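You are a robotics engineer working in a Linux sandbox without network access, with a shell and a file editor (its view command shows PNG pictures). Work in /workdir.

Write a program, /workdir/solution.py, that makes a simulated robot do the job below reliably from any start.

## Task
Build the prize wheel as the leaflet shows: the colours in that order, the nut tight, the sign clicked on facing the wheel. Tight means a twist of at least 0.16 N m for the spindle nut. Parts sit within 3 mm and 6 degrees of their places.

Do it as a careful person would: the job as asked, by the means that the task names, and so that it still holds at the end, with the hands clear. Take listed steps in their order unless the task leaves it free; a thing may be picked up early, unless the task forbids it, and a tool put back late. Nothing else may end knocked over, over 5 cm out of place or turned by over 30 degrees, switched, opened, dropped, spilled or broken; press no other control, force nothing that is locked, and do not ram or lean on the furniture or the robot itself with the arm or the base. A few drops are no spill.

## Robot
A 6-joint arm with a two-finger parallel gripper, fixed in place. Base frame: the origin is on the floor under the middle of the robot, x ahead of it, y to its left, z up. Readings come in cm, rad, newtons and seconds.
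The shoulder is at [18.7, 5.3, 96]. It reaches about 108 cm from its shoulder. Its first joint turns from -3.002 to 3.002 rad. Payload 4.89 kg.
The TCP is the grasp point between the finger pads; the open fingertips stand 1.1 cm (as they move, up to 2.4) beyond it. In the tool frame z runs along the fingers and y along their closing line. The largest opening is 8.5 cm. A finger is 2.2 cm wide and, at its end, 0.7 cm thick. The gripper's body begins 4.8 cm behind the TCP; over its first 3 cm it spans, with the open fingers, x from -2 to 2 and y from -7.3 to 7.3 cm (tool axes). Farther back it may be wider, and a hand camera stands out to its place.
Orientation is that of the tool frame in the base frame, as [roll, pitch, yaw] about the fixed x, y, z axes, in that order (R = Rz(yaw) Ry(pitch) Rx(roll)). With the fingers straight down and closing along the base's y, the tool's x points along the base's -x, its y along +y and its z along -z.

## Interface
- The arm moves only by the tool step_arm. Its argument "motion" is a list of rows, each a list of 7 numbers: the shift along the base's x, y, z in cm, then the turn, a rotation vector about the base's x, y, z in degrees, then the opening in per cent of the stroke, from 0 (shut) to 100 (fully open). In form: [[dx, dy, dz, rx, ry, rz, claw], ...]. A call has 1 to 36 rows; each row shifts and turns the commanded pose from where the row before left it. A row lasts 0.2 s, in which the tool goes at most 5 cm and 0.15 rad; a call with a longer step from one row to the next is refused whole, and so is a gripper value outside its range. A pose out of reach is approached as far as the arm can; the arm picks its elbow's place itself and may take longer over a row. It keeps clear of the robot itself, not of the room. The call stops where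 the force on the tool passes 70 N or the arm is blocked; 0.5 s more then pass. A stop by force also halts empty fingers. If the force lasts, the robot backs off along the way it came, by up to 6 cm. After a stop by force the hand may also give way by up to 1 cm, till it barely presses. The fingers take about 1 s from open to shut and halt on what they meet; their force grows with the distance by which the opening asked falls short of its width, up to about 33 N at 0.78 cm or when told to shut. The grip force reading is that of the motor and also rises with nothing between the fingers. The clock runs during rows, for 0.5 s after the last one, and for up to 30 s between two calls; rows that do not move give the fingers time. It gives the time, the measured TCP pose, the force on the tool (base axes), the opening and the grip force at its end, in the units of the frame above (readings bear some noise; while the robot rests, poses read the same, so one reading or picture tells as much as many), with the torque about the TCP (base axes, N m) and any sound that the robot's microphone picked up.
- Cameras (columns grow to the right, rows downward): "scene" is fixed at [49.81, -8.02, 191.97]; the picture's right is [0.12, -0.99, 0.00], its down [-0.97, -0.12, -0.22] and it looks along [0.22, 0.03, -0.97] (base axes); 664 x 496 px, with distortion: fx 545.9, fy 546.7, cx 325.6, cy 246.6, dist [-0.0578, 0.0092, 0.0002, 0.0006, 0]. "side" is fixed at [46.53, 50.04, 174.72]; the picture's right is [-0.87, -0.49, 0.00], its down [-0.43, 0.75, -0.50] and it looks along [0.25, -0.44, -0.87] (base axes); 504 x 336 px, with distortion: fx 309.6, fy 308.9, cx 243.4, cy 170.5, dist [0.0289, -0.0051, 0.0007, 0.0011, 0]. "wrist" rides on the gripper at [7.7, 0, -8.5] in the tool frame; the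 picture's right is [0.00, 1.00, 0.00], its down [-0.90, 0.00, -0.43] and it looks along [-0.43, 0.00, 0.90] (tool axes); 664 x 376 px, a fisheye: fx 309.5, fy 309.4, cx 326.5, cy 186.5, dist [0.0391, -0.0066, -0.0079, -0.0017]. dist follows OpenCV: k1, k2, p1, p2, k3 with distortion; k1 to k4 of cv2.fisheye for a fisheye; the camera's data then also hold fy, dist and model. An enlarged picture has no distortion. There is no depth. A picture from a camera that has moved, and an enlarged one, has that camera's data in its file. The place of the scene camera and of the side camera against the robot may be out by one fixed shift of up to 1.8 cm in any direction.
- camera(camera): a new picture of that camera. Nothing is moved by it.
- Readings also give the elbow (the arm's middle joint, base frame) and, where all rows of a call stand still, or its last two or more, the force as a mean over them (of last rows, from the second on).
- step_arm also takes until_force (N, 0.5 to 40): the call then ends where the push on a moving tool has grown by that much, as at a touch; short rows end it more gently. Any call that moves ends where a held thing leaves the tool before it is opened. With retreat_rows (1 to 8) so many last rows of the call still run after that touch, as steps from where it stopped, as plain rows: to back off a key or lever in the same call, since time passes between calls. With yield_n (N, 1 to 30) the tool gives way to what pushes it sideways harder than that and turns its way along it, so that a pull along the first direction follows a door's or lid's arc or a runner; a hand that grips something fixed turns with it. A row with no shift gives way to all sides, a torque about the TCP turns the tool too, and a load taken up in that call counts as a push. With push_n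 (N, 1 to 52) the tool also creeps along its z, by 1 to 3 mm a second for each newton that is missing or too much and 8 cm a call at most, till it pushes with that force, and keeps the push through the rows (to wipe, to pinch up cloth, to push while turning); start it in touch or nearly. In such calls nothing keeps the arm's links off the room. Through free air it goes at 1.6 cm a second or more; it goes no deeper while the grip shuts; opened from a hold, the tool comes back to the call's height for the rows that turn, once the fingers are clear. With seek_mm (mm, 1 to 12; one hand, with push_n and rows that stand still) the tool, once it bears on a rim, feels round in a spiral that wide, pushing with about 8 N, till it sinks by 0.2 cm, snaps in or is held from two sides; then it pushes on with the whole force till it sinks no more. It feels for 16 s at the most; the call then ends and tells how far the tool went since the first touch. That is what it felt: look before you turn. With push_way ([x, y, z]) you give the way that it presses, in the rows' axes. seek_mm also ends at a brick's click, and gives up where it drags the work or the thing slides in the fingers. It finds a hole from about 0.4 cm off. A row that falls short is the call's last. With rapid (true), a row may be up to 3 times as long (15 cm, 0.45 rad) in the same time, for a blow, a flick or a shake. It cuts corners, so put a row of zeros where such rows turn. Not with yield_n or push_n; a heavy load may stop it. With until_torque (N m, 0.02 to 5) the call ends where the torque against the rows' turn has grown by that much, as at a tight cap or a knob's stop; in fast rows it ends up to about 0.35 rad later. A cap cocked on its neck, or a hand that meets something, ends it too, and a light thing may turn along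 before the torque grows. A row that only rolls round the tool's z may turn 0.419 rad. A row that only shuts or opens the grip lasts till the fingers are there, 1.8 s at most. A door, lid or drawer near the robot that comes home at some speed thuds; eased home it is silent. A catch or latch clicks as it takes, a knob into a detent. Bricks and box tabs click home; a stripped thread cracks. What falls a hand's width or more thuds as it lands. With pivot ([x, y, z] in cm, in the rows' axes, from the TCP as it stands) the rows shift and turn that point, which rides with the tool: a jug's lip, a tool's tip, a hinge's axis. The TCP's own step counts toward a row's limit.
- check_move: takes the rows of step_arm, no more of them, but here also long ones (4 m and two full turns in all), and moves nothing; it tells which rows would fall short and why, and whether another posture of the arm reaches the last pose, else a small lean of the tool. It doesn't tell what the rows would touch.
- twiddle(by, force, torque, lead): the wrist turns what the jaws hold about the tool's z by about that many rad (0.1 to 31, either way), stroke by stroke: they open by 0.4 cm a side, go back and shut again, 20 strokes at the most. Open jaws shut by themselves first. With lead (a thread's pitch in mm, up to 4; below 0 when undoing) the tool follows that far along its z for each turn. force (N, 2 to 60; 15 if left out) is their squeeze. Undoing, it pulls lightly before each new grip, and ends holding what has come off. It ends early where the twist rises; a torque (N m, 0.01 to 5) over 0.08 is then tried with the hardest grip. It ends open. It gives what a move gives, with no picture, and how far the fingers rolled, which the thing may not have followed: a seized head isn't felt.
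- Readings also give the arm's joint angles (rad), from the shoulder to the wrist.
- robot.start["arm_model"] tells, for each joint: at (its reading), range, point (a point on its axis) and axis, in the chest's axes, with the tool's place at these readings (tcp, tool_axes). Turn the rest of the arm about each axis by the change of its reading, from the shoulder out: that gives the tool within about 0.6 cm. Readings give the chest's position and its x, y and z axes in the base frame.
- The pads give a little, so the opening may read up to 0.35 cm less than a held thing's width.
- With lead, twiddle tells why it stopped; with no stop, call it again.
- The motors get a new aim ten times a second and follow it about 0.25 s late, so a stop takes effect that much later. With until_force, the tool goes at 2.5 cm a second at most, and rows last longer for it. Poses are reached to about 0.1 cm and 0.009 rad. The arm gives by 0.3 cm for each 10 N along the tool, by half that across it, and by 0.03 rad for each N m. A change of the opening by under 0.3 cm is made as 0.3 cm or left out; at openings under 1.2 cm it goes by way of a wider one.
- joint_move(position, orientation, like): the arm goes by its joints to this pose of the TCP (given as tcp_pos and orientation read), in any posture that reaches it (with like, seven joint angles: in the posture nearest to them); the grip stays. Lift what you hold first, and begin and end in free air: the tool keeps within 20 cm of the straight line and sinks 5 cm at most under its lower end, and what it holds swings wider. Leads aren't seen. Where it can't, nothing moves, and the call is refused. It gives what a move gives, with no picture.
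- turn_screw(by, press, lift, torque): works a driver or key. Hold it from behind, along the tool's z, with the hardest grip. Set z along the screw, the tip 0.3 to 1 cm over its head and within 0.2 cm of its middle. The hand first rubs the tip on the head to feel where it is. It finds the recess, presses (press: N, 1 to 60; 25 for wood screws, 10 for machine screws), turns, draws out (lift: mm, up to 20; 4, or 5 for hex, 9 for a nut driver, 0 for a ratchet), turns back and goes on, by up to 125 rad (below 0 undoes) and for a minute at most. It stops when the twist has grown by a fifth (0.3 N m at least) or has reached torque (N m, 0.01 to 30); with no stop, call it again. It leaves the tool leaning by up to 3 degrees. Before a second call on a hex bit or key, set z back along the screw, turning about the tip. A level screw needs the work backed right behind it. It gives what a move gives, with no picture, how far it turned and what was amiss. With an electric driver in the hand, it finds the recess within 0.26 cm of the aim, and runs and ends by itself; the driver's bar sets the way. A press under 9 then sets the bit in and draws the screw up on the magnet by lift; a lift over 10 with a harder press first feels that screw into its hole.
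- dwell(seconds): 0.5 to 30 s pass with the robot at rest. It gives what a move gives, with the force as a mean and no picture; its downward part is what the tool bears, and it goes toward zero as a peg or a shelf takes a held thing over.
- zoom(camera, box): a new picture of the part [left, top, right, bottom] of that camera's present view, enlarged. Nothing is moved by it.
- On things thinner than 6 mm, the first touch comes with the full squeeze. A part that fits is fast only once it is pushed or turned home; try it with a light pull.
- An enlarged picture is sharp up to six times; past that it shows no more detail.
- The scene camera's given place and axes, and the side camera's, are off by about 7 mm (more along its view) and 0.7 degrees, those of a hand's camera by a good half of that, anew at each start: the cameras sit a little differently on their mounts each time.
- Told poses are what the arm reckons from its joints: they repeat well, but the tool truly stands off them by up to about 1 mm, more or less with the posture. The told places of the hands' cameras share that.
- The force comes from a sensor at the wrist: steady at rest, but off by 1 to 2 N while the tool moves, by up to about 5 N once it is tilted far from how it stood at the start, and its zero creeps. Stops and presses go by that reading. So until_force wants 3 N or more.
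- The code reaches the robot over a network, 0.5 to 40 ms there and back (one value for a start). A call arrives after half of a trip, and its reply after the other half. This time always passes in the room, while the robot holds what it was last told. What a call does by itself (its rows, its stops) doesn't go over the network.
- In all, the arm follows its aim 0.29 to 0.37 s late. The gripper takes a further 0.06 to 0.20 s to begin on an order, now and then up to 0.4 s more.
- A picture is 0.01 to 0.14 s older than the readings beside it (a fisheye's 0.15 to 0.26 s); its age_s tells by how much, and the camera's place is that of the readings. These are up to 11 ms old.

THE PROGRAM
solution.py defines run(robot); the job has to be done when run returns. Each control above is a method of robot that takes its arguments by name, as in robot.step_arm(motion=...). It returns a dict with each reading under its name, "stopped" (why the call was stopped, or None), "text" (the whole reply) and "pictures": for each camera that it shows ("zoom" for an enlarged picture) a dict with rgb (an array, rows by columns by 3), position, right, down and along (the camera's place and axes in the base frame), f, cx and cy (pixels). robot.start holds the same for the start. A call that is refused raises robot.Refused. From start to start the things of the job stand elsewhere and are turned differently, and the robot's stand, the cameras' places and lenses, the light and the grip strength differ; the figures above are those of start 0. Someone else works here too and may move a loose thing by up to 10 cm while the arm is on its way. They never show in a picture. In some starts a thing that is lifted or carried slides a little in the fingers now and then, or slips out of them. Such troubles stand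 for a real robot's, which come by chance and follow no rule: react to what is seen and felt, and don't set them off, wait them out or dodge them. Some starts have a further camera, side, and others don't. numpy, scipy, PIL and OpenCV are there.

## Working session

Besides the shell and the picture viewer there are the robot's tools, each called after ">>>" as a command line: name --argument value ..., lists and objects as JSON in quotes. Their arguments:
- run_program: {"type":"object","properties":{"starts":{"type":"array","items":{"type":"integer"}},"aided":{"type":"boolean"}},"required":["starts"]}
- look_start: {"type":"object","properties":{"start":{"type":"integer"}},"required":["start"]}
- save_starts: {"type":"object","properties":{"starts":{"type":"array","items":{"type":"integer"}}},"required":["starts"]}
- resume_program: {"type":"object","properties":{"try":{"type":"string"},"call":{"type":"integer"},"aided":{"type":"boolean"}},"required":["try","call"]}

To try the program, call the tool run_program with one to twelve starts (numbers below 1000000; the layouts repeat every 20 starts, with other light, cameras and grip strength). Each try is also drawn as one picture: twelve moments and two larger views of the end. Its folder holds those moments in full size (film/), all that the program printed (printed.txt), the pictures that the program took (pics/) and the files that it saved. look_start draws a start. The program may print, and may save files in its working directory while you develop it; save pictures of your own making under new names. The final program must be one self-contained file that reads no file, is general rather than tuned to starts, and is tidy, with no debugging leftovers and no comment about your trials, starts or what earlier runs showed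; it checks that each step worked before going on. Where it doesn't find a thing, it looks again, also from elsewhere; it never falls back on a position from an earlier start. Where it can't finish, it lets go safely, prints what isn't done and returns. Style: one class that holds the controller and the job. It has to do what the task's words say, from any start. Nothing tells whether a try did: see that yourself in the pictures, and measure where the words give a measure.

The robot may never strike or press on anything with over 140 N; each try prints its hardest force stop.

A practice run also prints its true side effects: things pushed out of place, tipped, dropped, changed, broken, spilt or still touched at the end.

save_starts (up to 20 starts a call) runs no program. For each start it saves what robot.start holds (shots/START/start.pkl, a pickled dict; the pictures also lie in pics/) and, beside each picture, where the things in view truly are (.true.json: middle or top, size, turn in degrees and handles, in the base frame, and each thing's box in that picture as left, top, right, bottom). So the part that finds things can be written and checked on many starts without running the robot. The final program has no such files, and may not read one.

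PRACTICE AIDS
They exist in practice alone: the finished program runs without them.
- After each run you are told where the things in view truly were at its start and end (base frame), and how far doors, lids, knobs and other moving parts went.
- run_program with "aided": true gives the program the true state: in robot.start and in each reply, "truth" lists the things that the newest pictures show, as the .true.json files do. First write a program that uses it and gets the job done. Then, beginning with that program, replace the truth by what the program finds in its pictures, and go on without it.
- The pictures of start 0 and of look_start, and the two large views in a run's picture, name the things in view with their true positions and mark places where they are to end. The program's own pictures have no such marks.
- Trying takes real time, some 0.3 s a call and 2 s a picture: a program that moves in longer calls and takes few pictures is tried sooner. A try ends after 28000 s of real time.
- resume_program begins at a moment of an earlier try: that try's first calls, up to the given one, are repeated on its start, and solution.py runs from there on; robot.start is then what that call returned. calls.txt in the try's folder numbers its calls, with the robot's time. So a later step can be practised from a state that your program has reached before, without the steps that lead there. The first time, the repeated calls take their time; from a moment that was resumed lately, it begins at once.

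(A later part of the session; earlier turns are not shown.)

>>> run_program --starts '[310,311,312,313,314,315,316,317,318,319]' --aided false

```text
start 310: the program ran to its end; ended at 1058 s after 428 calls; force stops 0; side effects: none; picture: runs/052_start310/film.png
truly, at the start (base frame, cm): prize wheel foot middle [66.2, -3.9, 78.9], turned -89.0 degrees; bearing collar middle [60.2, 45.8, 75.8], turned 166.0 degrees; spinning wheel middle [63.3, 24.7, 77.4], turned -90.0 degrees; red prize wedge middle [60.2, -36.2, 77.3], turned -90.0 degrees; white prize wedge middle [89.5, -36.3, 76.4], turned 108.0 degrees; blue prize wedge middle [50.2, -36.2, 77.3], turned -90.0 degrees; yellow prize wedge middle [70.2, -44.1, 77.3], turned -90.0 degrees; green prize wedge middle [60.2, -44.1, 77.3], turned -90.0 degrees; pink prize wedge middle [70.2, -36.2, 77.3], turned -90.0 degrees; black prize wedge middle [47.3, 1.4, 76.4], turned -108.0 degrees; orange prize wedge middle [47.3, -15.7, 76.4], turned 62.0 degrees; hub cover middle [45.9, 12.3, 76.5], turned -15.0 degrees; pointer post middle [52.0, 16.4, 80.2], turned -90.0 degrees; pointer arrow middle [59.7, -55.1, 75.6], turned 62.0 degrees; spindle nut middle [61.4, 40.9, 75.7], turned 178.0 degrees; prize wheel sign middle [81.4, 36.0, 76.0], turned 49.0 degrees
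truly, at the end (base frame, cm): prize wheel foot middle [66.2, -3.9, 78.9], turned -89.0 degrees; bearing collar middle [63.4, -3.9, 77.0], turned 99.0 degrees; spinning wheel middle [63.3, -3.9, 79.3], turned -89.0 degrees; red prize wedge middle [69.1, -3.9, 79.8], turned -89.0 degrees; white prize wedge middle [67.4, -7.9, 79.8], turned -134.0 degrees; blue prize wedge middle [63.4, -9.7, 79.8], turned -179.0 degrees; yellow prize wedge middle [59.4, -8.0, 79.8], turned 136.0 degrees; green prize wedge middle [57.7, -4.1, 79.8], turned 91.0 degrees; pink prize wedge middle [59.3, -0.1, 79.8], turned 46.0 degrees; black prize wedge middle [63.2, 1.7, 79.8], turned 1.0 degrees; orange prize wedge middle [67.2, 0.1, 79.8], turned -44.0 degrees; hub cover middle [63.4, -3.9, 80.4], turned -27.0 degrees; pointer post middle [75.7, -3.7, 80.5], turned -88.0 degrees; pointer arrow middle [73.8, -3.8, 82.8], turned -88.0 degrees; spindle nut middle [63.3, -3.9, 82.4], turned 92.0 degrees; prize wheel sign middle [75.7, -3.7, 86.4], turned -89.0 degrees
Setback: the pink has been moved.
The prize wheel is built.

start 311: the program ran to its end; ended at 1068 s after 434 calls; force stops 0; side effects: none; picture: runs/052_start311/film.png
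truly, at the start (base frame, cm): prize wheel foot middle [75.9, -2.9, 78.9], turned -160.0 degrees; bearing collar middle [70.0, 47.6, 75.8], turned -143.0 degrees; spinning wheel middle [72.6, 24.8, 77.4], turned -90.0 degrees; red prize wedge middle [70.2, -36.2, 77.3], turned -90.0 degrees; white prize wedge middle [83.8, -24.2, 77.3], turned -145.0 degrees; blue prize wedge middle [60.2, -36.2, 77.3], turned -90.0 degrees; yellow prize wedge middle [81.4, -47.2, 77.3], turned 71.0 degrees; green prize wedge middle [67.8, -55.5, 76.4], turned 83.0 degrees; pink prize wedge middle [79.3, -34.4, 77.3], turned -2.0 degrees; black prize wedge middle [70.7, -24.2, 77.3], turned -94.0 degrees; orange prize wedge middle [56.2, -24.7, 77.3], turned -75.0 degrees; hub cover middle [54.2, 16.2, 76.7], turned 61.0 degrees; pointer post middle [61.3, 16.5, 80.2], turned -90.0 degrees; pointer arrow middle [56.9, -56.5, 75.6], turned 145.0 degrees; spindle nut middle [60.3, 3.1, 75.7], turned -74.0 degrees; prize wheel sign middle [93.0, 32.5, 76.0], turned -156.0 degrees
truly, at the end (base frame, cm): prize wheel foot middle [75.9, -2.9, 78.9], turned -160.0 degrees; bearing collar middle [74.9, -0.2, 77.0], turned -179.0 degrees; spinning wheel middle [74.9, -0.2, 79.3], turned -161.0 degrees; red prize wedge middle [76.7, -5.5, 79.8], turned -161.0 degrees; white prize wedge middle [72.4, -5.3, 79.8], turned 153.0 degrees; blue prize wedge middle [69.6, -2.0, 79.8], turned 109.0 degrees; yellow prize wedge middle [69.8, 2.3, 79.8], turned 64.0 degrees; green prize wedge middle [73.0, 5.2, 79.8], turned 20.0 degrees; pink prize wedge middle [77.4, 4.9, 79.8], turned -26.0 degrees; black prize wedge middle [80.4, 1.7, 79.8], turned -71.0 degrees; orange prize wedge middle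 [80.0, -2.7, 79.8], turned -117.0 degrees; hub cover middle [74.9, -0.1, 80.4], turned 47.0 degrees; pointer post middle [79.2, -11.8, 80.5], turned -70.0 degrees; pointer arrow middle [78.5, -10.0, 82.8], turned -160.0 degrees; spindle nut middle [74.9, -0.2, 82.4], turned -100.0 degrees; prize wheel sign middle [79.2, -11.8, 86.4], turned -159.0 degrees
Setback: the blue has been moved.
The prize wheel is built.

start 312: the program ran to its end; ended at 909 s after 375 calls; force stops 0; side effects: none; picture: runs/052_start312/film.png
truly, at the start (base frame, cm): prize wheel foot middle [59.4, -7.1, 78.9], turned -83.0 degrees; bearing collar middle [41.0, 2.9, 75.8], turned -5.0 degrees; spinning wheel middle [57.6, 18.1, 77.4], turned -90.0 degrees; red prize wedge middle [54.0, -40.9, 77.3], turned -91.0 degrees; white prize wedge middle [69.1, -32.3, 77.3], turned 171.0 degrees; blue prize wedge middle [39.2, -38.6, 77.3], turned -53.0 degrees; yellow prize wedge middle [63.9, -49.0, 77.3], turned -91.0 degrees; green prize wedge middle [43.7, -60.0, 76.4], turned 81.0 degrees; pink prize wedge middle [64.0, -41.1, 77.3], turned -91.0 degrees; black prize wedge middle [54.8, -31.4, 77.3], turned -20.0 degrees; orange prize wedge middle [40.1, -22.4, 76.4], turned 92.0 degrees; hub cover middle [55.6, 40.4, 76.0], turned -130.0 degrees; pointer post middle [46.3, 9.7, 80.2], turned -90.0 degrees; pointer arrow middle [51.0, -20.1, 75.6], turned 84.0 degrees; spindle nut middle [42.0, 12.7, 76.6], turned 47.0 degrees; prize wheel sign middle [68.0, 27.9, 78.9], turned -90.0 degrees
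truly, at the end (base frame, cm): prize wheel foot middle [59.4, -7.1, 78.9], turned -83.0 degrees; bearing collar middle [56.5, -7.5, 77.0], turned 1.0 degrees; spinning wheel middle [56.5, -7.5, 79.3], turned -83.0 degrees; red prize wedge middle [62.3, -6.8, 79.8], turned -84.0 degrees; white prize wedge middle [61.0, -11.0, 79.8], turned -128.0 degrees; blue prize wedge middle [57.2, -13.1, 79.8], turned -173.0 degrees; yellow prize wedge middle [53.0, -12.0, 79.8], turned 142.0 degrees; green prize wedge middle [51.0, -8.2, 79.8], turned 97.0 degrees; pink prize wedge middle [52.1, -4.0, 79.8], turned 52.0 degrees; black prize wedge middle [55.9, -1.8, 79.8], turned 7.0 degrees; orange prize wedge middle [60.1, -3.0, 79.8], turned -38.0 degrees; hub cover middle [56.5, -7.4, 80.4], turned -175.0 degrees; pointer post middle [68.9, -5.9, 80.5], turned -83.0 degrees; pointer arrow middle [66.9, -6.1, 82.8], turned -83.0 degrees; spindle nut middle [56.5, -7.4, 82.4], turned 7.0 degrees; prize wheel sign middle [68.9, -5.9, 86.4], turned -83.0 degrees
The prize wheel is built.

start 313: the program ran to its end; ended at 1080 s after 442 calls; force stops 0; side effects: none; picture: runs/052_start313/film.png
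truly, at the start (base frame, cm): prize wheel foot middle [72.7, 7.2, 78.9], turned -107.0 degrees; bearing collar middle [56.6, 51.4, 75.8], turned 158.0 degrees; spinning wheel middle [73.3, 34.7, 77.4], turned -90.0 degrees; red prize wedge middle [70.2, -26.2, 77.3], turned -90.0 degrees; white prize wedge middle [80.2, -18.3, 77.3], turned -90.0 degrees; blue prize wedge middle [71.5, -35.0, 77.3], turned -79.0 degrees; yellow prize wedge middle [81.7, -9.7, 76.4], turned -88.0 degrees; green prize wedge middle [63.8, -47.3, 76.4], turned -27.0 degrees; pink prize wedge middle [83.5, -29.1, 77.3], turned 103.0 degrees; black prize wedge middle [70.2, -18.3, 77.3], turned -90.0 degrees; orange prize wedge middle [57.0, -11.5, 76.8], turned 125.0 degrees; hub cover middle [55.1, 15.2, 76.0], turned 4.0 degrees; pointer post middle [62.0, 26.4, 80.2], turned -90.0 degrees; pointer arrow middle [55.4, -31.3, 76.5], turned -57.0 degrees; spindle nut middle [53.9, 34.3, 76.3], turned -96.0 degrees; prize wheel sign middle [90.0, 43.2, 76.0], turned -3.0 degrees
truly, at the end (base frame, cm): prize wheel foot middle [72.7, 7.2, 78.9], turned -107.0 degrees; bearing collar middle [70.0, 8.1, 77.0], turned 90.0 degrees; spinning wheel middle [70.0, 8.0, 79.3], turned -107.0 degrees; red prize wedge middle [75.5, 6.3, 79.8], turned -107.0 degrees; white prize wedge middle [72.6, 3.0, 79.8], turned -152.0 degrees; blue prize wedge middle [68.3, 2.6, 79.8], turned 163.0 degrees; yellow prize wedge middle [64.9, 5.4, 79.8], turned 118.0 degrees; green prize wedge middle [64.5, 9.7, 79.8], turned 73.0 degrees; pink prize wedge middle [67.3, 13.1, 79.8], turned 28.0 degrees; black prize wedge middle [71.6, 13.4, 79.8], turned -18.0 degrees; orange prize wedge middle [75.0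, 10.7, 79.8], turned -62.0 degrees; hub cover middle [70.0, 8.1, 80.4], turned 6.0 degrees; pointer post middle [81.9, 4.5, 80.5], turned -107.0 degrees; pointer arrow middle [80.0, 5.1, 82.8], turned -107.0 degrees; spindle nut middle [70.0, 8.1, 82.4], turned -167.0 degrees; prize wheel sign middle [81.9, 4.5, 86.4], turned -107.0 degrees
The prize wheel is built.

start 314: the program ran to its end; ended at 988 s after 421 calls; force stops 0; side effects: none; picture: runs/052_start314/film.png
truly, at the start (base frame, cm): prize wheel foot middle [74.9, 8.5, 78.9], turned 47.0 degrees; bearing collar middle [64.0, 52.5, 75.8], turned 157.0 degrees; spinning wheel middle [73.3, 34.7, 77.4], turned -90.0 degrees; red prize wedge middle [71.0, -26.2, 77.3], turned -87.0 degrees; white prize wedge middle [84.1, -11.7, 77.0], turned 165.0 degrees; blue prize wedge middle [61.1, -26.6, 77.3], turned -87.0 degrees; yellow prize wedge middle [81.4, -35.8, 77.3], turned 72.0 degrees; green prize wedge middle [71.4, -34.1, 77.3], turned -87.0 degrees; pink prize wedge middle [83.3, -22.8, 77.3], turned 2.0 degrees; black prize wedge middle [72.3, -12.1, 77.0], turned 74.0 degrees; orange prize wedge middle [53.4, -11.4, 76.4], turned -21.0 degrees; hub cover middle [54.1, 28.9, 76.6], turned -34.0 degrees; pointer post middle [62.0, 26.4, 80.2], turned -90.0 degrees; pointer arrow middle [58.0, -38.0, 76.5], turned 47.0 degrees; spindle nut middle [57.3, 5.1, 75.7], turned 125.0 degrees; prize wheel sign middle [93.6, 36.8, 76.0], turned 165.0 degrees
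truly, at the end (base frame, cm): prize wheel foot middle [74.9, 8.5, 78.9], turned 47.0 degrees; bearing collar middle [77.0, 6.5, 77.0], turned 116.0 degrees; spinning wheel middle [77.0, 6.5, 79.3], turned 46.0 degrees; red prize wedge middle [72.9, 10.4, 79.8], turned 46.0 degrees; white prize wedge middle [76.9, 12.2, 79.8], turned 1.0 degrees; blue prize wedge middle [81.0, 10.6, 79.8], turned -44.0 degrees; yellow prize wedge middle [82.8, 6.6, 79.8], turned -89.0 degrees; green prize wedge middle [81.2, 2.5, 79.8], turned -134.0 degrees; pink prize wedge middle [77.2, 0.7, 79.8], turned -179.0 degrees; black prize wedge middle [73.1, 2.4, 79.8], turned 136.0 degrees; orange prize wedge middle [71.4, 6.4, 79.8], turned 91.0 degrees; hub cover middle [77.0, 6.5, 80.4], turned -60.0 degrees; pointer post middle [67.9, 14.9, 80.5], turned -134.0 degrees; pointer arrow middle [69.3, 13.5, 82.8], turned 46.0 degrees; spindle nut middle [77.0, 6.5, 82.4], turned 138.0 degrees; prize wheel sign middle [67.9, 14.9, 86.4], turned 46.0 degrees
The prize wheel is built.

start 315: the program ran to its end; ended at 939 s after 392 calls; force stops 0; side effects: none; picture: runs/052_start315/film.png
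truly, at the start (base frame, cm): prize wheel foot middle [69.6, -0.1, 78.9], turned -85.0 degrees; bearing collar middle [65.6, 13.0, 75.8], turned -98.0 degrees; spinning wheel middle [65.3, 29.0, 77.4], turned -90.0 degrees; red prize wedge middle [65.2, -31.2, 77.3], turned -90.0 degrees; white prize wedge middle [89.2, -40.0, 76.4], turned -163.0 degrees; blue prize wedge middle [55.8, -50.7, 76.4], turned -84.0 degrees; yellow prize wedge middle [75.2, -39.1, 77.3], turned -90.0 degrees; green prize wedge middle [65.2, -39.1, 77.3], turned -90.0 degrees; pink prize wedge middle [75.2, -31.2, 77.3], turned -90.0 degrees; black prize wedge middle [63.5, -17.2, 76.9], turned -139.0 degrees; orange prize wedge middle [51.0, -23.4, 77.3], turned -145.0 degrees; hub cover middle [62.4, 49.9, 76.0], turned 42.0 degrees; pointer post middle [53.9, 20.8, 80.2], turned -90.0 degrees; pointer arrow middle [58.1, -35.8, 76.5], turned -15.0 degrees; spindle nut middle [50.6, 6.3, 75.7], turned -13.0 degrees; prize wheel sign middle [85.8, 38.6, 76.0], turned -78.0 degrees
truly, at the end (base frame, cm): prize wheel foot middle [69.6, -0.1, 78.9], turned -85.0 degrees; bearing collar middle [66.7, -0.4, 77.0], turned -106.0 degrees; spinning wheel middle [66.7, -0.4, 79.3], turned -86.0 degrees; red prize wedge middle [72.4, 0.0, 79.8], turned -86.0 degrees; white prize wedge middle [71.0, -4.2, 79.8], turned -130.0 degrees; blue prize wedge middle [67.1, -6.1, 79.8], turned -176.0 degrees; yellow prize wedge middle [63.0, -4.7, 79.8], turned 139.0 degrees; green prize wedge middle [61.1, -0.9, 79.8], turned 94.0 degrees; pink prize wedge middle [62.4, 3.2, 79.8], turned 49.0 degrees; black prize wedge middle [66.3, 5.2, 79.8], turned 5.0 degrees; orange prize wedge middle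 [70.4, 3.9, 79.8], turned -40.0 degrees; hub cover middle [66.7, -0.4, 80.4], turned 6.0 degrees; pointer post middle [79.1, 0.7, 80.5], turned -84.0 degrees; pointer arrow middle [77.1, 0.5, 82.8], turned -84.0 degrees; spindle nut middle [66.7, -0.4, 82.4], turned -26.0 degrees; prize wheel sign middle [79.1, 0.7, 86.4], turned -85.0 degrees
The prize wheel is built.

start 316: the program ran to its end; ended at 955 s after 406 calls; force stops 0; side effects: none; picture: runs/052_start316/film.png
truly, at the start (base frame, cm): prize wheel foot middle [77.0, -2.4, 78.9], turned -60.0 degrees; bearing collar middle [58.5, 25.7, 75.8], turned 160.0 degrees; spinning wheel middle [78.3, 29.7, 77.4], turned -90.0 degrees; red prize wedge middle [75.2, -31.2, 77.3], turned -90.0 degrees; white prize wedge middle [85.2, -23.3, 77.3], turned -90.0 degrees; blue prize wedge middle [65.2, -31.2, 77.3], turned -90.0 degrees; yellow prize wedge middle [100.3, -34.3, 76.4], turned 175.0 degrees; green prize wedge middle [76.8, -42.9, 77.3], turned 17.0 degrees; pink prize wedge middle [86.5, -39.2, 77.3], turned -2.0 degrees; black prize wedge middle [75.2, -23.3, 77.3], turned -90.0 degrees; orange prize wedge middle [63.6, -21.8, 77.3], turned -72.0 degrees; hub cover middle [70.2, 45.2, 76.5], turned 68.0 degrees; pointer post middle [67.0, 21.4, 80.2], turned -90.0 degrees; pointer arrow middle [62.2, -46.1, 75.9], turned -44.0 degrees; spindle nut middle [57.9, 33.3, 75.7], turned -9.0 degrees; prize wheel sign middle [96.4, 37.2, 76.0], turned -69.0 degrees
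truly, at the end (base frame, cm): prize wheel foot middle [77.0, -2.4, 78.9], turned -60.0 degrees; bearing collar middle [74.5, -3.8, 77.0], turned 143.0 degrees; spinning wheel middle [74.5, -3.8, 79.3], turned -59.0 degrees; red prize wedge middle [79.5, -0.9, 79.8], turned -59.0 degrees; white prize wedge middle [80.0, -5.2, 79.8], turned -104.0 degrees; blue prize wedge middle [77.4, -8.7, 79.8], turned -150.0 degrees; yellow prize wedge middle [73.1, -9.2, 79.8], turned 166.0 degrees; green prize wedge middle [69.7, -6.7, 79.8], turned 121.0 degrees; pink prize wedge middle [69.0, -2.4, 79.8], turned 76.0 degrees; black prize wedge middle [71.6, 1.1, 79.8], turned 31.0 degrees; orange prize wedge middle [76.0, 1.7, 79.8], turned -14.0 degrees; hub cover middle [74.5, -3.8, 80.4], turned 20.0 degrees; pointer post middle [85.3, 2.4, 80.5], turned -60.0 degrees; pointer arrow middle [83.6, 1.4, 82.8], turned -60.0 degrees; spindle nut middle [74.5, -3.8, 82.4], turned -30.0 degrees; prize wheel sign middle [85.3, 2.4, 86.4], turned -60.0 degrees
The prize wheel is built.

start 317: the program ran to its end; ended at 1141 s after 463 calls; force stops 0; side effects: none; picture: runs/052_start317/film.png
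truly, at the start (base frame, cm): prize wheel foot middle [62.1, -10.5, 78.9], turned -62.0 degrees; bearing collar middle [60.3, 33.7, 75.8], turned -58.0 degrees; spinning wheel middle [63.3, 14.7, 77.4], turned -90.0 degrees; red prize wedge middle [61.7, -46.3, 77.3], turned -90.0 degrees; white prize wedge middle [73.1, -29.7, 76.4], turned -10.0 degrees; blue prize wedge middle [47.3, -58.0, 77.5], turned 176.0 degrees; yellow prize wedge middle [78.2, -55.7, 77.1], turned -8.0 degrees; green prize wedge middle [64.8, -57.9, 77.3], turned -116.0 degrees; pink prize wedge middle [72.4, -43.0, 77.3], turned -173.0 degrees; black prize wedge middle [55.4, -28.7, 76.4], turned -1.0 degrees; orange prize wedge middle [51.2, -43.0, 77.3], turned 29.0 degrees; hub cover middle [53.8, 31.6, 76.0], turned -97.0 degrees; pointer post middle [52.0, 6.4, 80.2], turned -90.0 degrees; pointer arrow middle [42.5, -18.7, 75.6], turned -71.0 degrees; spindle nut middle [42.4, 12.7, 75.7], turned -134.0 degrees; prize wheel sign middle [79.8, 26.4, 76.0], turned 163.0 degrees
truly, at the end (base frame, cm): prize wheel foot middle [62.1, -10.5, 78.9], turned -63.0 degrees; bearing collar middle [59.5, -11.9, 77.0], turned -100.0 degrees; spinning wheel middle [59.6, -11.9, 79.3], turned -63.0 degrees; red prize wedge middle [64.7, -9.3, 79.8], turned -63.0 degrees; white prize wedge middle [65.0, -13.7, 79.8], turned -109.0 degrees; blue prize wedge middle [62.1, -16.9, 79.8], turned -154.0 degrees; yellow prize wedge middle [57.8, -17.3, 79.8], turned 162.0 degrees; green prize wedge middle [54.5, -14.5, 79.8], turned 117.0 degrees; pink prize wedge middle [54.3, -10.1, 79.8], turned 72.0 degrees; black prize wedge middle [57.1, -6.8, 79.8], turned 27.0 degrees; orange prize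 wedge middle [61.4, -6.6, 79.8], turned -18.0 degrees; hub cover middle [59.5, -11.9, 80.4], turned 168.0 degrees; pointer post middle [70.5, -6.2, 80.5], turned 27.0 degrees; pointer arrow middle [68.8, -7.0, 82.8], turned -63.0 degrees; spindle nut middle [59.5, -11.9, 82.4], turned -125.0 degrees; prize wheel sign middle [70.5, -6.2, 86.4], turned -63.0 degrees
Setback: the post is caught on something.
Setback: the arrow has been moved.
Setback: the sign has slipped out of the fingers.
The prize wheel is built.

start 318: the program ran to its end; ended at 1094 s after 441 calls; force stops 0; side effects: none; picture: runs/052_start318/film.png
truly, at the start (base frame, cm): prize wheel foot middle [64.4, -6.1, 78.9], turned -90.0 degrees; bearing collar middle [49.5, 6.0, 75.8], turned 93.0 degrees; spinning wheel middle [63.3, 24.7, 77.4], turned -90.0 degrees; red prize wedge middle [58.3, -32.6, 77.3], turned 153.0 degrees; white prize wedge middle [75.1, -26.0, 77.5], turned -92.0 degrees; blue prize wedge middle [48.1, -21.6, 76.9], turned -167.0 degrees; yellow prize wedge middle [85.5, -31.2, 76.4], turned 56.0 degrees; green prize wedge middle [60.2, -44.1, 77.3], turned -90.0 degrees; pink prize wedge middle [70.2, -36.2, 77.3], turned -90.0 degrees; black prize wedge middle [47.3, -46.1, 77.3], turned -141.0 degrees; orange prize wedge middle [46.1, -10.3, 76.4], turned -121.0 degrees; hub cover middle [65.3, 8.3, 76.0], turned -70.0 degrees; pointer post middle [52.0, 16.4, 80.2], turned -90.0 degrees; pointer arrow middle [58.9, -51.3, 75.6], turned -103.0 degrees; spindle nut middle [44.2, -0.9, 75.7], turned 71.0 degrees; prize wheel sign middle [83.5, 36.5, 76.0], turned 33.0 degrees
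truly, at the end (base frame, cm): prize wheel foot middle [64.4, -6.1, 78.9], turned -90.0 degrees; bearing collar middle [61.5, -6.1, 77.0], turned 88.0 degrees; spinning wheel middle [61.5, -6.1, 79.3], turned -91.0 degrees; red prize wedge middle [67.2, -6.2, 79.8], turned -91.0 degrees; white prize wedge middle [65.4, -10.2, 79.8], turned -136.0 degrees; blue prize wedge middle [61.4, -11.8, 79.8], turned 179.0 degrees; yellow prize wedge middle [57.4, -10.0, 79.8], turned 134.0 degrees; green prize wedge middle [55.9, -6.0, 79.8], turned 89.0 degrees; pink prize wedge middle [57.6, -2.0, 79.8], turned 44.0 degrees; black prize wedge middle [61.6, -0.4, 79.8], turned -1.0 degrees; orange prize wedge middle [65.6, -2.2, 79.8], turned -46.0 degrees; hub cover middle [61.5, -6.1, 80.4], turned -134.0 degrees; pointer post middle [73.9, -6.0, 80.5], turned -90.0 degrees; pointer arrow middle [71.9, -6.0, 82.8], turned -90.0 degrees; spindle nut middle [61.5, -6.1, 82.4], turned 93.0 degrees; prize wheel sign middle [73.9, -6.0, 86.4], turned -91.0 degrees
Setback: the green has slipped out of the fingers.
The prize wheel is built.

start 319: the program ran to its end; ended at 975 s after 411 calls; force stops 0; side effects: none; picture: runs/052_start319/film.png
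truly, at the start (base frame, cm): prize wheel foot middle [75.7, -8.1, 78.9], turned 149.0 degrees; bearing collar middle [54.9, 25.6, 76.7], turned 116.0 degrees; spinning wheel middle [71.9, 23.2, 77.4], turned -88.0 degrees; red prize wedge middle [70.2, -36.2, 77.3], turned -90.0 degrees; white prize wedge middle [80.2, -28.3, 77.3], turned -90.0 degrees; blue prize wedge middle [56.6, -15.2, 76.4], turned -169.0 degrees; yellow prize wedge middle [80.2, -44.1, 77.3], turned -90.0 degrees; green prize wedge middle [70.2, -27.8, 77.3], turned 89.0 degrees; pink prize wedge middle [80.2, -36.2, 77.3], turned -90.0 degrees; black prize wedge middle [60.2, -43.7, 77.3], turned -178.0 degrees; orange prize wedge middle [54.9, -29.5, 77.2], turned -180.0 degrees; hub cover middle [64.6, 38.8, 76.5], turned 35.0 degrees; pointer post middle [60.8, 14.6, 80.2], turned -88.0 degrees; pointer arrow middle [70.5, -58.4, 75.6], turned 49.0 degrees; spindle nut middle [59.0, 5.0, 75.7], turned -29.0 degrees; prize wheel sign middle [92.4, 32.8, 76.0], turned 101.0 degrees
truly, at the end (base frame, cm): prize wheel foot middle [75.7, -8.1, 78.9], turned 149.0 degrees; bearing collar middle [77.2, -5.6, 77.0], turned 91.0 degrees; spinning wheel middle [77.2, -5.6, 79.3], turned 147.0 degrees; red prize wedge middle [74.1, -10.3, 79.8], turned 147.0 degrees; white prize wedge middle [71.6, -6.8, 79.8], turned 102.0 degrees; blue prize wedge middle [72.5, -2.5, 79.8], turned 57.0 degrees; yellow prize wedge middle [76.0, 0.0, 79.8], turned 12.0 degrees; green prize wedge middle [80.3, -0.8, 79.8], turned -33.0 degrees; pink prize wedge middle [82.8, -4.4, 79.8], turned -78.0 degrees; black prize wedge middle [82.0, -8.7, 79.8], turned -123.0 degrees; orange prize wedge middle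 [78.4, -11.2, 79.8], turned -168.0 degrees; hub cover middle [77.2, -5.6, 80.4], turned -9.0 degrees; pointer post middle [70.8, -16.2, 80.5], turned -121.0 degrees; pointer arrow middle [71.8, -14.5, 82.8], turned 149.0 degrees; spindle nut middle [77.2, -5.6, 82.4], turned -31.0 degrees; prize wheel sign middle [70.8, -16.2, 86.4], turned 149.0 degrees
The prize wheel is built.
```

```bash
cd /workdir; python3 - <<'E'
import glob,cv2,numpy as np
ims=[]
for d in sorted(glob.glob('runs/052_start*')):
    f=sorted(glob.glob(d+'/film/11_*'))[0]
    im=cv2.imread(f); im=cv2.resize(im,(498,372)); cv2.putText(im,d[-3:],(5,25),0,0.8,(0,255,255),2); ims.append(im)
while len(ims)%4: ims.append(np.zeros_like(ims[0]))
cv2.imwrite('v/a.jpg',np.vstack([np.hstack(ims[i:i+4]) for i in range(0,len(ims),4)]))
ims=[]
for d in sorted(glob.glob('runs/052_start*')):
    fs=sorted(glob.glob(d+'/pics/*_zoom.png'))
    for f in fs[-2:]:
        im=cv2.imread(f); im=cv2.resize(im,(330,330)); cv2.putText(im,d[-3:],(5,25),0,0.8,(0,255,255),2); ims.append(im)
while len(ims)%6: ims.append(np.zeros_like(ims[0]))
cv2.imwrite('v/b.jpg',np.vstack([np.hstack(ims[i:i+6]) for i in range(0,len(ims),6)]))
E
for d in runs/052_start*; do echo -n "$d "; grep -c twiddle $d/calls.txt; done; grep -n twiddle runs/052_start317/calls.txt; sed -n '315,385p' runs/052_start317/calls.txt | tr '\n' ';'; grep -h -i "twist\|twid" runs/050_start40/log.txt | cut -c1-300
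```

```text
runs/052_start310 4
runs/052_start311 4
runs/052_start312 4
runs/052_start313 4
runs/052_start314 4
runs/052_start315 4
runs/052_start316 4
runs/052_start317 4
runs/052_start318 4
runs/052_start319 4
293:293 642.0 s twiddle
294:294 706.0 s twiddle
295:295 752.2 s twiddle
296:296 764.4 s twiddle
315 794.1 s step_arm;316 796.6 s step_arm;317 796.6 s zoom;318 799.1 s step_arm;319 799.1 s zoom;320 816.4 s step_arm;321 816.4 s zoom;322 818.7 s step_arm;323 818.7 s zoom;324 822.5 s step_arm;325 822.5 s zoom;326 826.0 s step_arm;327 826.0 s zoom;328 828.1 s step_arm;329 832.8 s step_arm;330 832.8 s zoom;331 835.7 s step_arm;332 837.2 s step_arm;333 839.5 s step_arm;334 844.2 s step_arm;335 844.2 s zoom;336 844.5 s zoom;337 846.8 s step_arm;338 849.9 s step_arm;339 851.0 s step_arm;340 852.9 s step_arm;341 855.6 s step_arm;342 855.6 s zoom;343 858.7 s step_arm;344 858.8 s zoom;345 863.3 s step_arm;346 863.3 s zoom;347 866.0 s step_arm;348 866.0 s zoom;349 868.1 s step_arm;350 871.3 s step_arm;351 871.4 s zoom;352 873.1 s step_arm;353 876.0 s step_arm;354 876.0 s zoom;355 880.2 s step_arm;356 880.2 s zoom;357 901.5 s step_arm;358 901.5 s zoom;359 904.1 s step_arm;360 904.1 s zoom;361 905.3 s step_arm;362 910.0 s step_arm;363 910.0 s zoom;364 913.0 s step_arm;365 914.6 s step_arm;366 917.1 s step_arm;367 920.9 s step_arm;368 920.9 s zoom;369 921.2 s zoom;370 923.1 s step_arm;371 926.7 s step_arm;372 928.0 s step_arm;373 929.9 s step_arm;374 935.6 s step_arm;375 935.6 s zoom;376 938.0 s step_arm;377 938.1 s zoom;378 943.7 s step_arm;379 943.7 s zoom;380 946.1 s step_arm;381 946.2 s zoom;382 957.1 s step_arm;383 960.6 s step_arm;384 960.6 s zoom;385 963.5 s step_arm;   #348 twid by=15 force=15 torque=0.3 lead=1.25 p [76.94 -1.52 84.89] f [0.2 0.7 0.7] gap 4.0 | fingers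 rolled: 14.992 strokes: 7
   #349 twid by=15 force=15 torque=0.3 lead=1.25 p [76.88 -1.54 84.71] f [-0.1  0.3  0. ] gap 3.91 | fingers rolled: 14.992 strokes: 6
   #350 twid by=15 force=15 torque=0.3 lead=1.25 p [76.9  -1.55 84.61] f [0.  0.1 0.5] gap 3.96 | fingers rolled: 7.505 strokes: 5 stopped: the twist at the wrist rose to the torque asked for
   #351 twid by=15 force=15 torque=0.3 lead=1.25 p [76.89 -1.55 84.61] f [-0.3  0.5  0.1] gap 3.96 | fingers rolled: 0.0 strokes: 2 stopped: the twist at the wrist rose to the torque asked for
```

View /workdir/v/a.jpg

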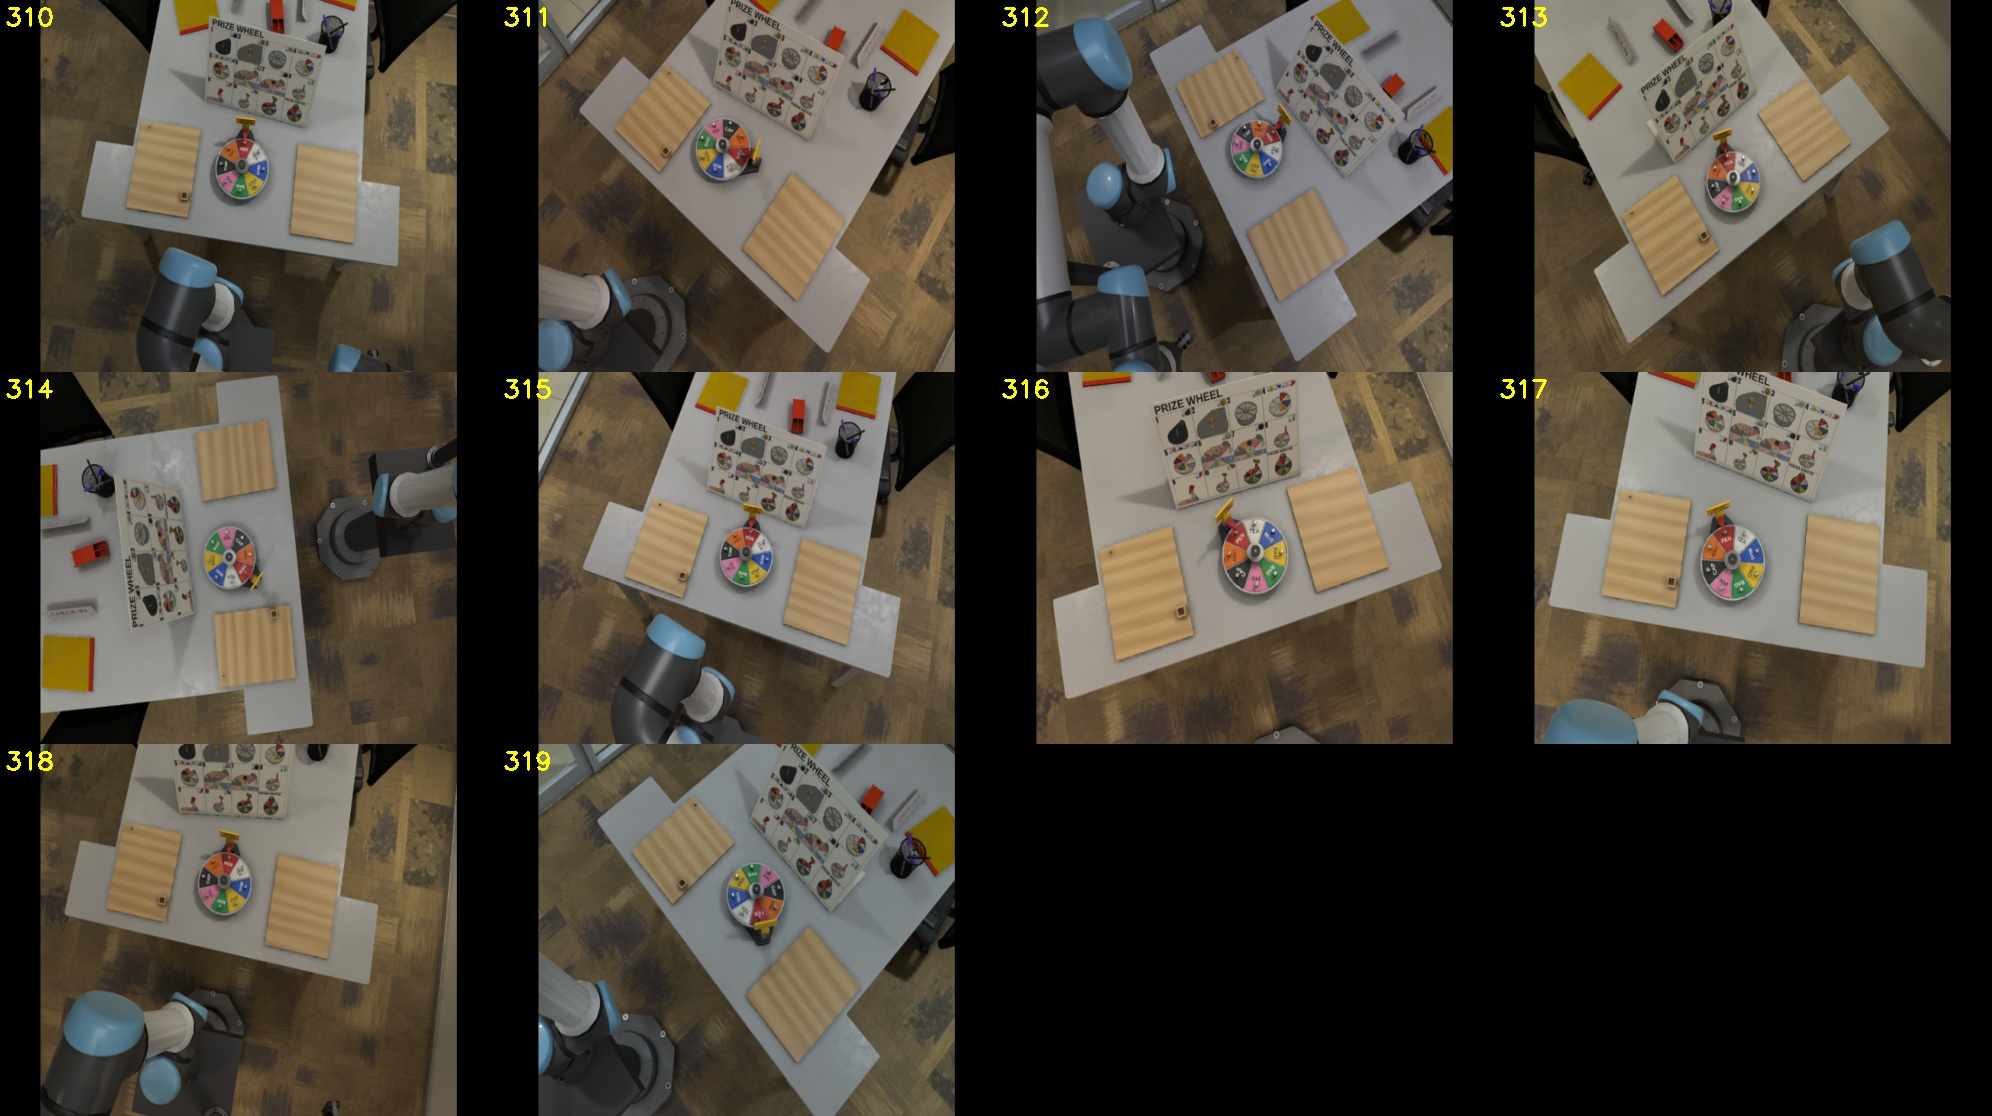

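View /workdir/v/b.jpg

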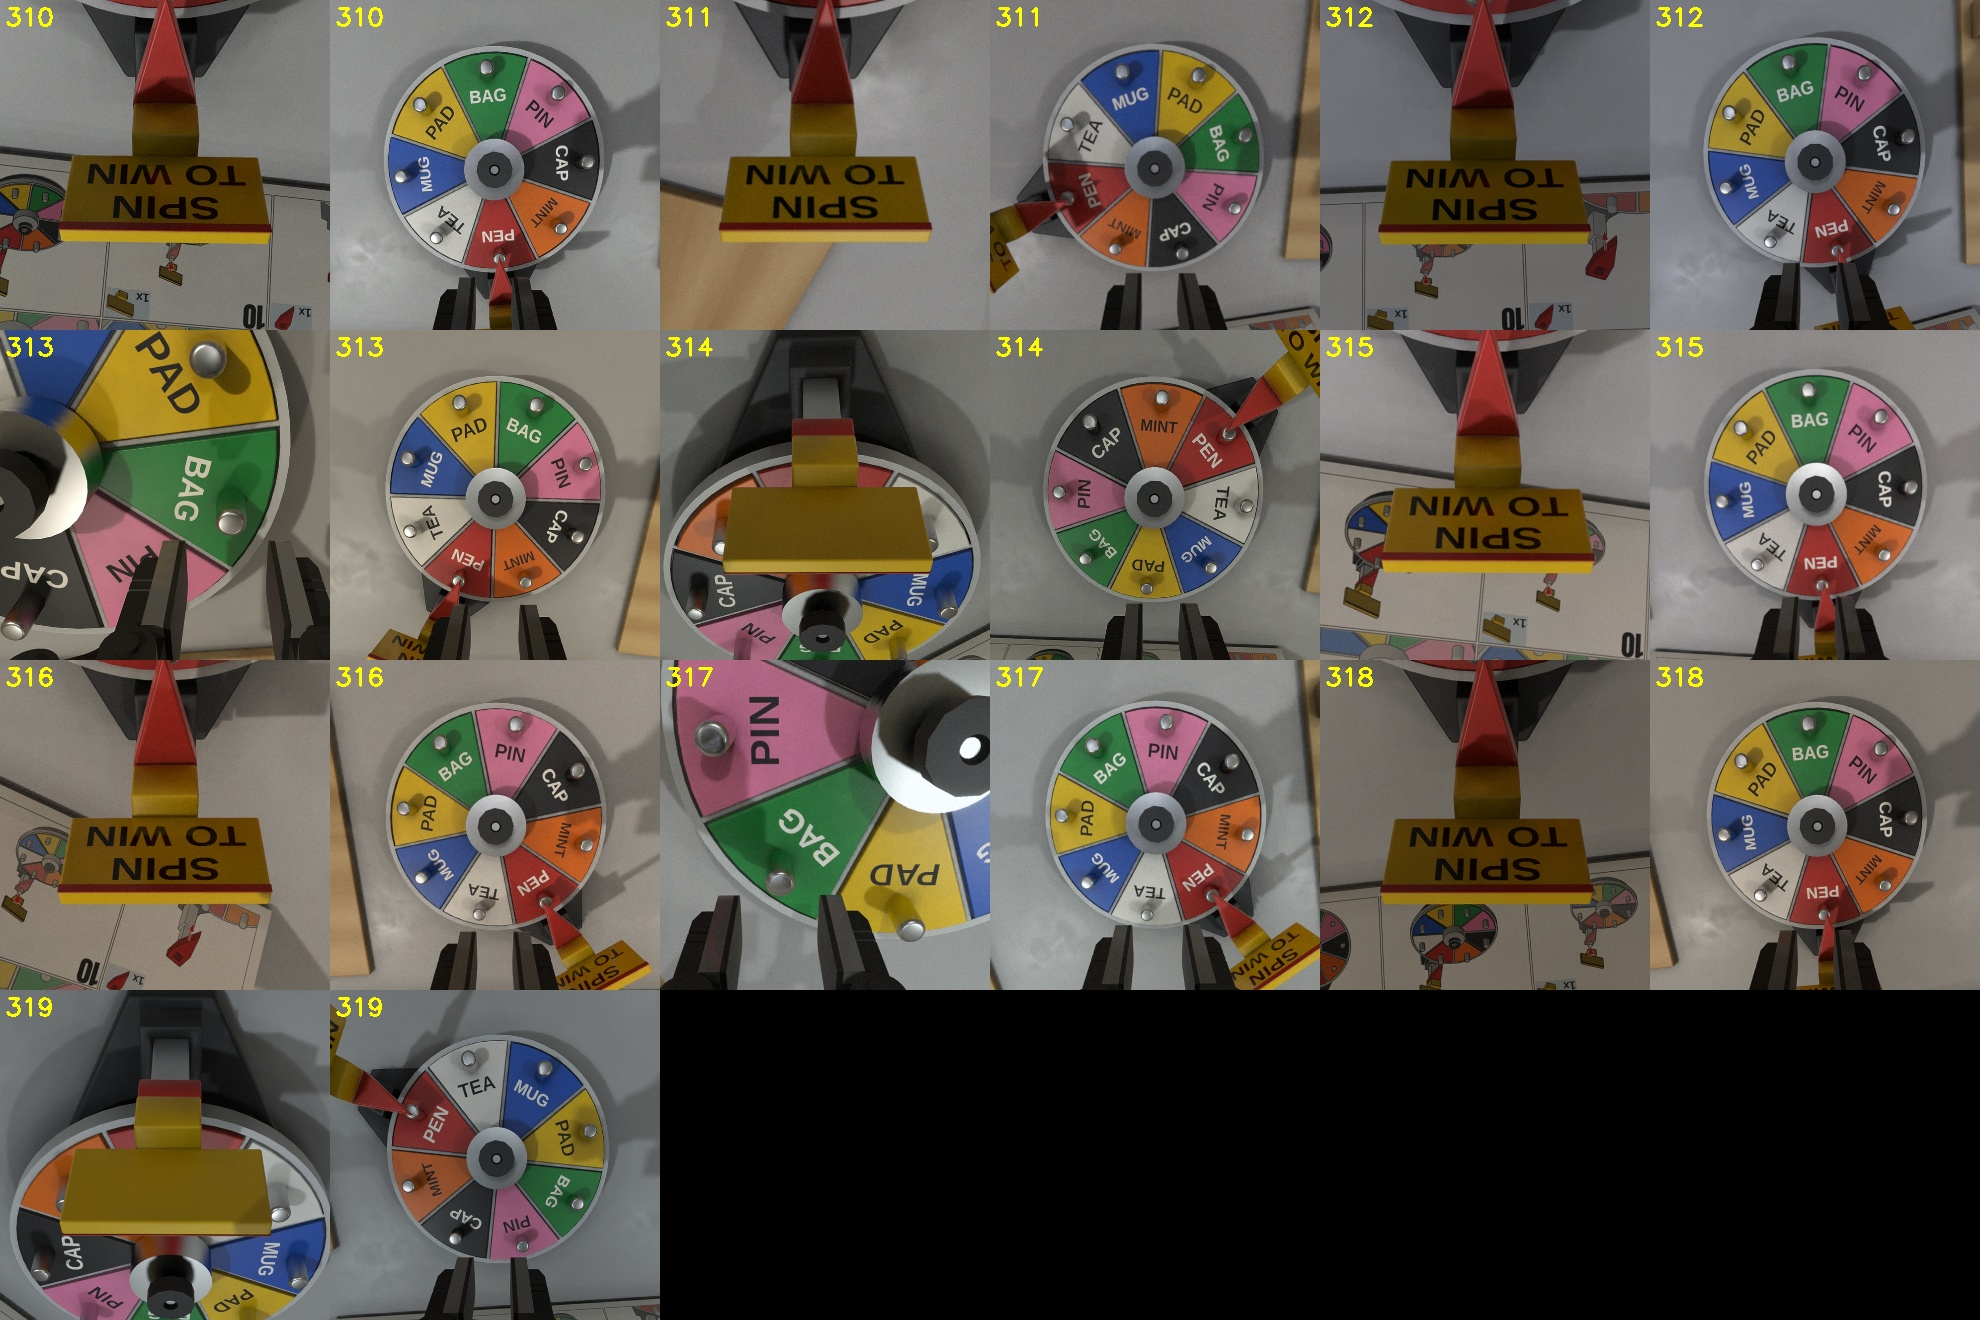

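```bash
cd /workdir && sed -n '297,316p' runs/052_start317/calls.txt | tr '\n' ';'; ls runs/052_start317/pics/*_zoom.png | awk -F/ '{print $NF}' | tr '\n' ' ' | cut -c1200-; python3 - <<'E'
import glob,cv2,numpy as np,os
fs=[f for f in sorted(glob.glob('runs/052_start317/pics/*_zoom.png')) if 303<=int(os.path.basename(f)[:3])<=336]
ims=[]
for f in fs:
    im=cv2.imread(f); im=cv2.resize(im,(400,400)); cv2.putText(im,os.path.basename(f)[:3],(5,25),0,0.8,(0,255,255),2); ims.append(im)
while len(ims)%4: ims.append(np.zeros_like(ims[0]))
cv2.imwrite('v/b.jpg',np.vstack([np.hstack(ims[i:i+4]) for i in range(0,len(ims),4)]))
E
```

```text
297 766.0 s step_arm;298 767.8 s step_arm;299 769.9 s step_arm;300 769.9 s zoom;301 772.4 s step_arm;302 772.4 s zoom;303 776.1 s step_arm;304 776.1 s zoom;305 779.3 s step_arm;306 779.3 s zoom;307 780.9 s step_arm;308 783.2 s step_arm;309 783.2 s zoom;310 786.3 s step_arm;311 787.6 s step_arm;312 789.3 s step_arm;313 790.5 s step_arm;314 792.4 s step_arm;315 794.1 s step_arm;316 796.6 s step_arm;_zoom.png 269_zoom.png 271_zoom.png 273_zoom.png 276_zoom.png 282_zoom.png 283_zoom.png 289_zoom.png 291_zoom.png 294_zoom.png 296_zoom.png 299_zoom.png 304_zoom.png 305_zoom.png 312_zoom.png 314_zoom.png 316_zoom.png 318_zoom.png 321_zoom.png 327_zoom.png 328_zoom.png 341_zoom.png 343_zoom.png 345_zoom.png 347_zoom.png 350_zoom.png 359_zoom.png 361_zoom.png 363_zoom.png 365_zoom.png 367_zoom.png 369_zoom.png 372_zoom.png 378_zoom.png 379_zoom.png 385_zoom.png 387_zoom.png 389_zoom.png 391_zoom.png 394_zoom.png 397_zoom.png 400_zoom.png 402_zoom.png 404_zoom.png 407_zoom.png 412_zoom.png 413_zoom.png 420_zoom.png 422_zoom.png 424_zoom.png 426_zoom.png 429_zoom.png 434_zoom.png 441_zoom.png 443_zoom.png 446_zoom.png 452_zoom.png 454_zoom.png 457_zoom.png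 459_zoom.png 462_zoom.png 467_zoom.png 473_zoom.png 475_zoom.png 477_zoom.png 480_zoom.png 486_zoom.png 487_zoom.png 494_zoom.png 496_zoom.png 498_zoom.png 500_zoom.png 503_zoom.png 510_zoom.png 
```

View /workdir/v/b.jpg

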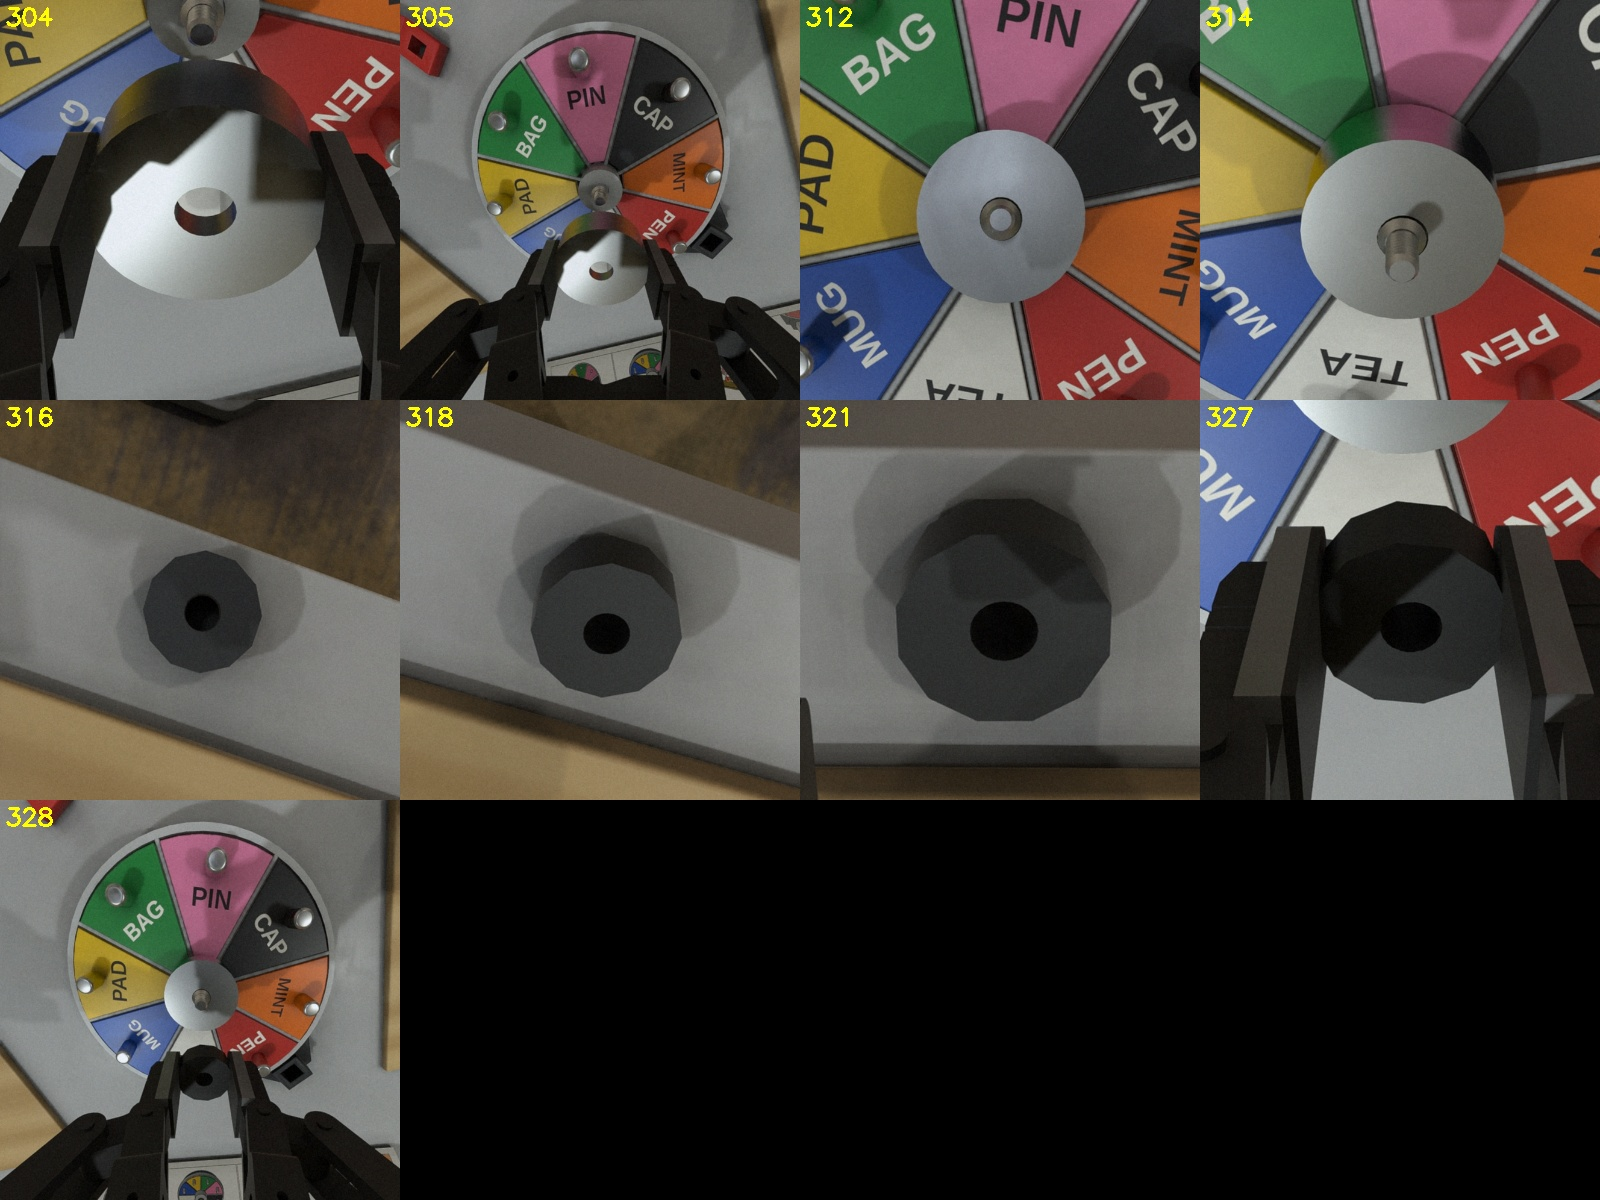

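```bash
cd /workdir && python3 - <<'E'
import glob,cv2,numpy as np,os
fs=[f for f in sorted(glob.glob('runs/052_start317/pics/*_zoom.png')) if 345<=int(os.path.basename(f)[:3])<=387]
ims=[]
for f in fs:
    im=cv2.imread(f); im=cv2.resize(im,(400,400)); cv2.putText(im,os.path.basename(f)[:3],(5,25),0,0.8,(0,255,255),2); ims.append(im)
while len(ims)%5: ims.append(np.zeros_like(ims[0]))
cv2.imwrite('v/b.jpg',np.vstack([np.hstack(ims[i:i+5]) for i in range(0,len(ims),5)]))
E
```

```text
(no output)
```

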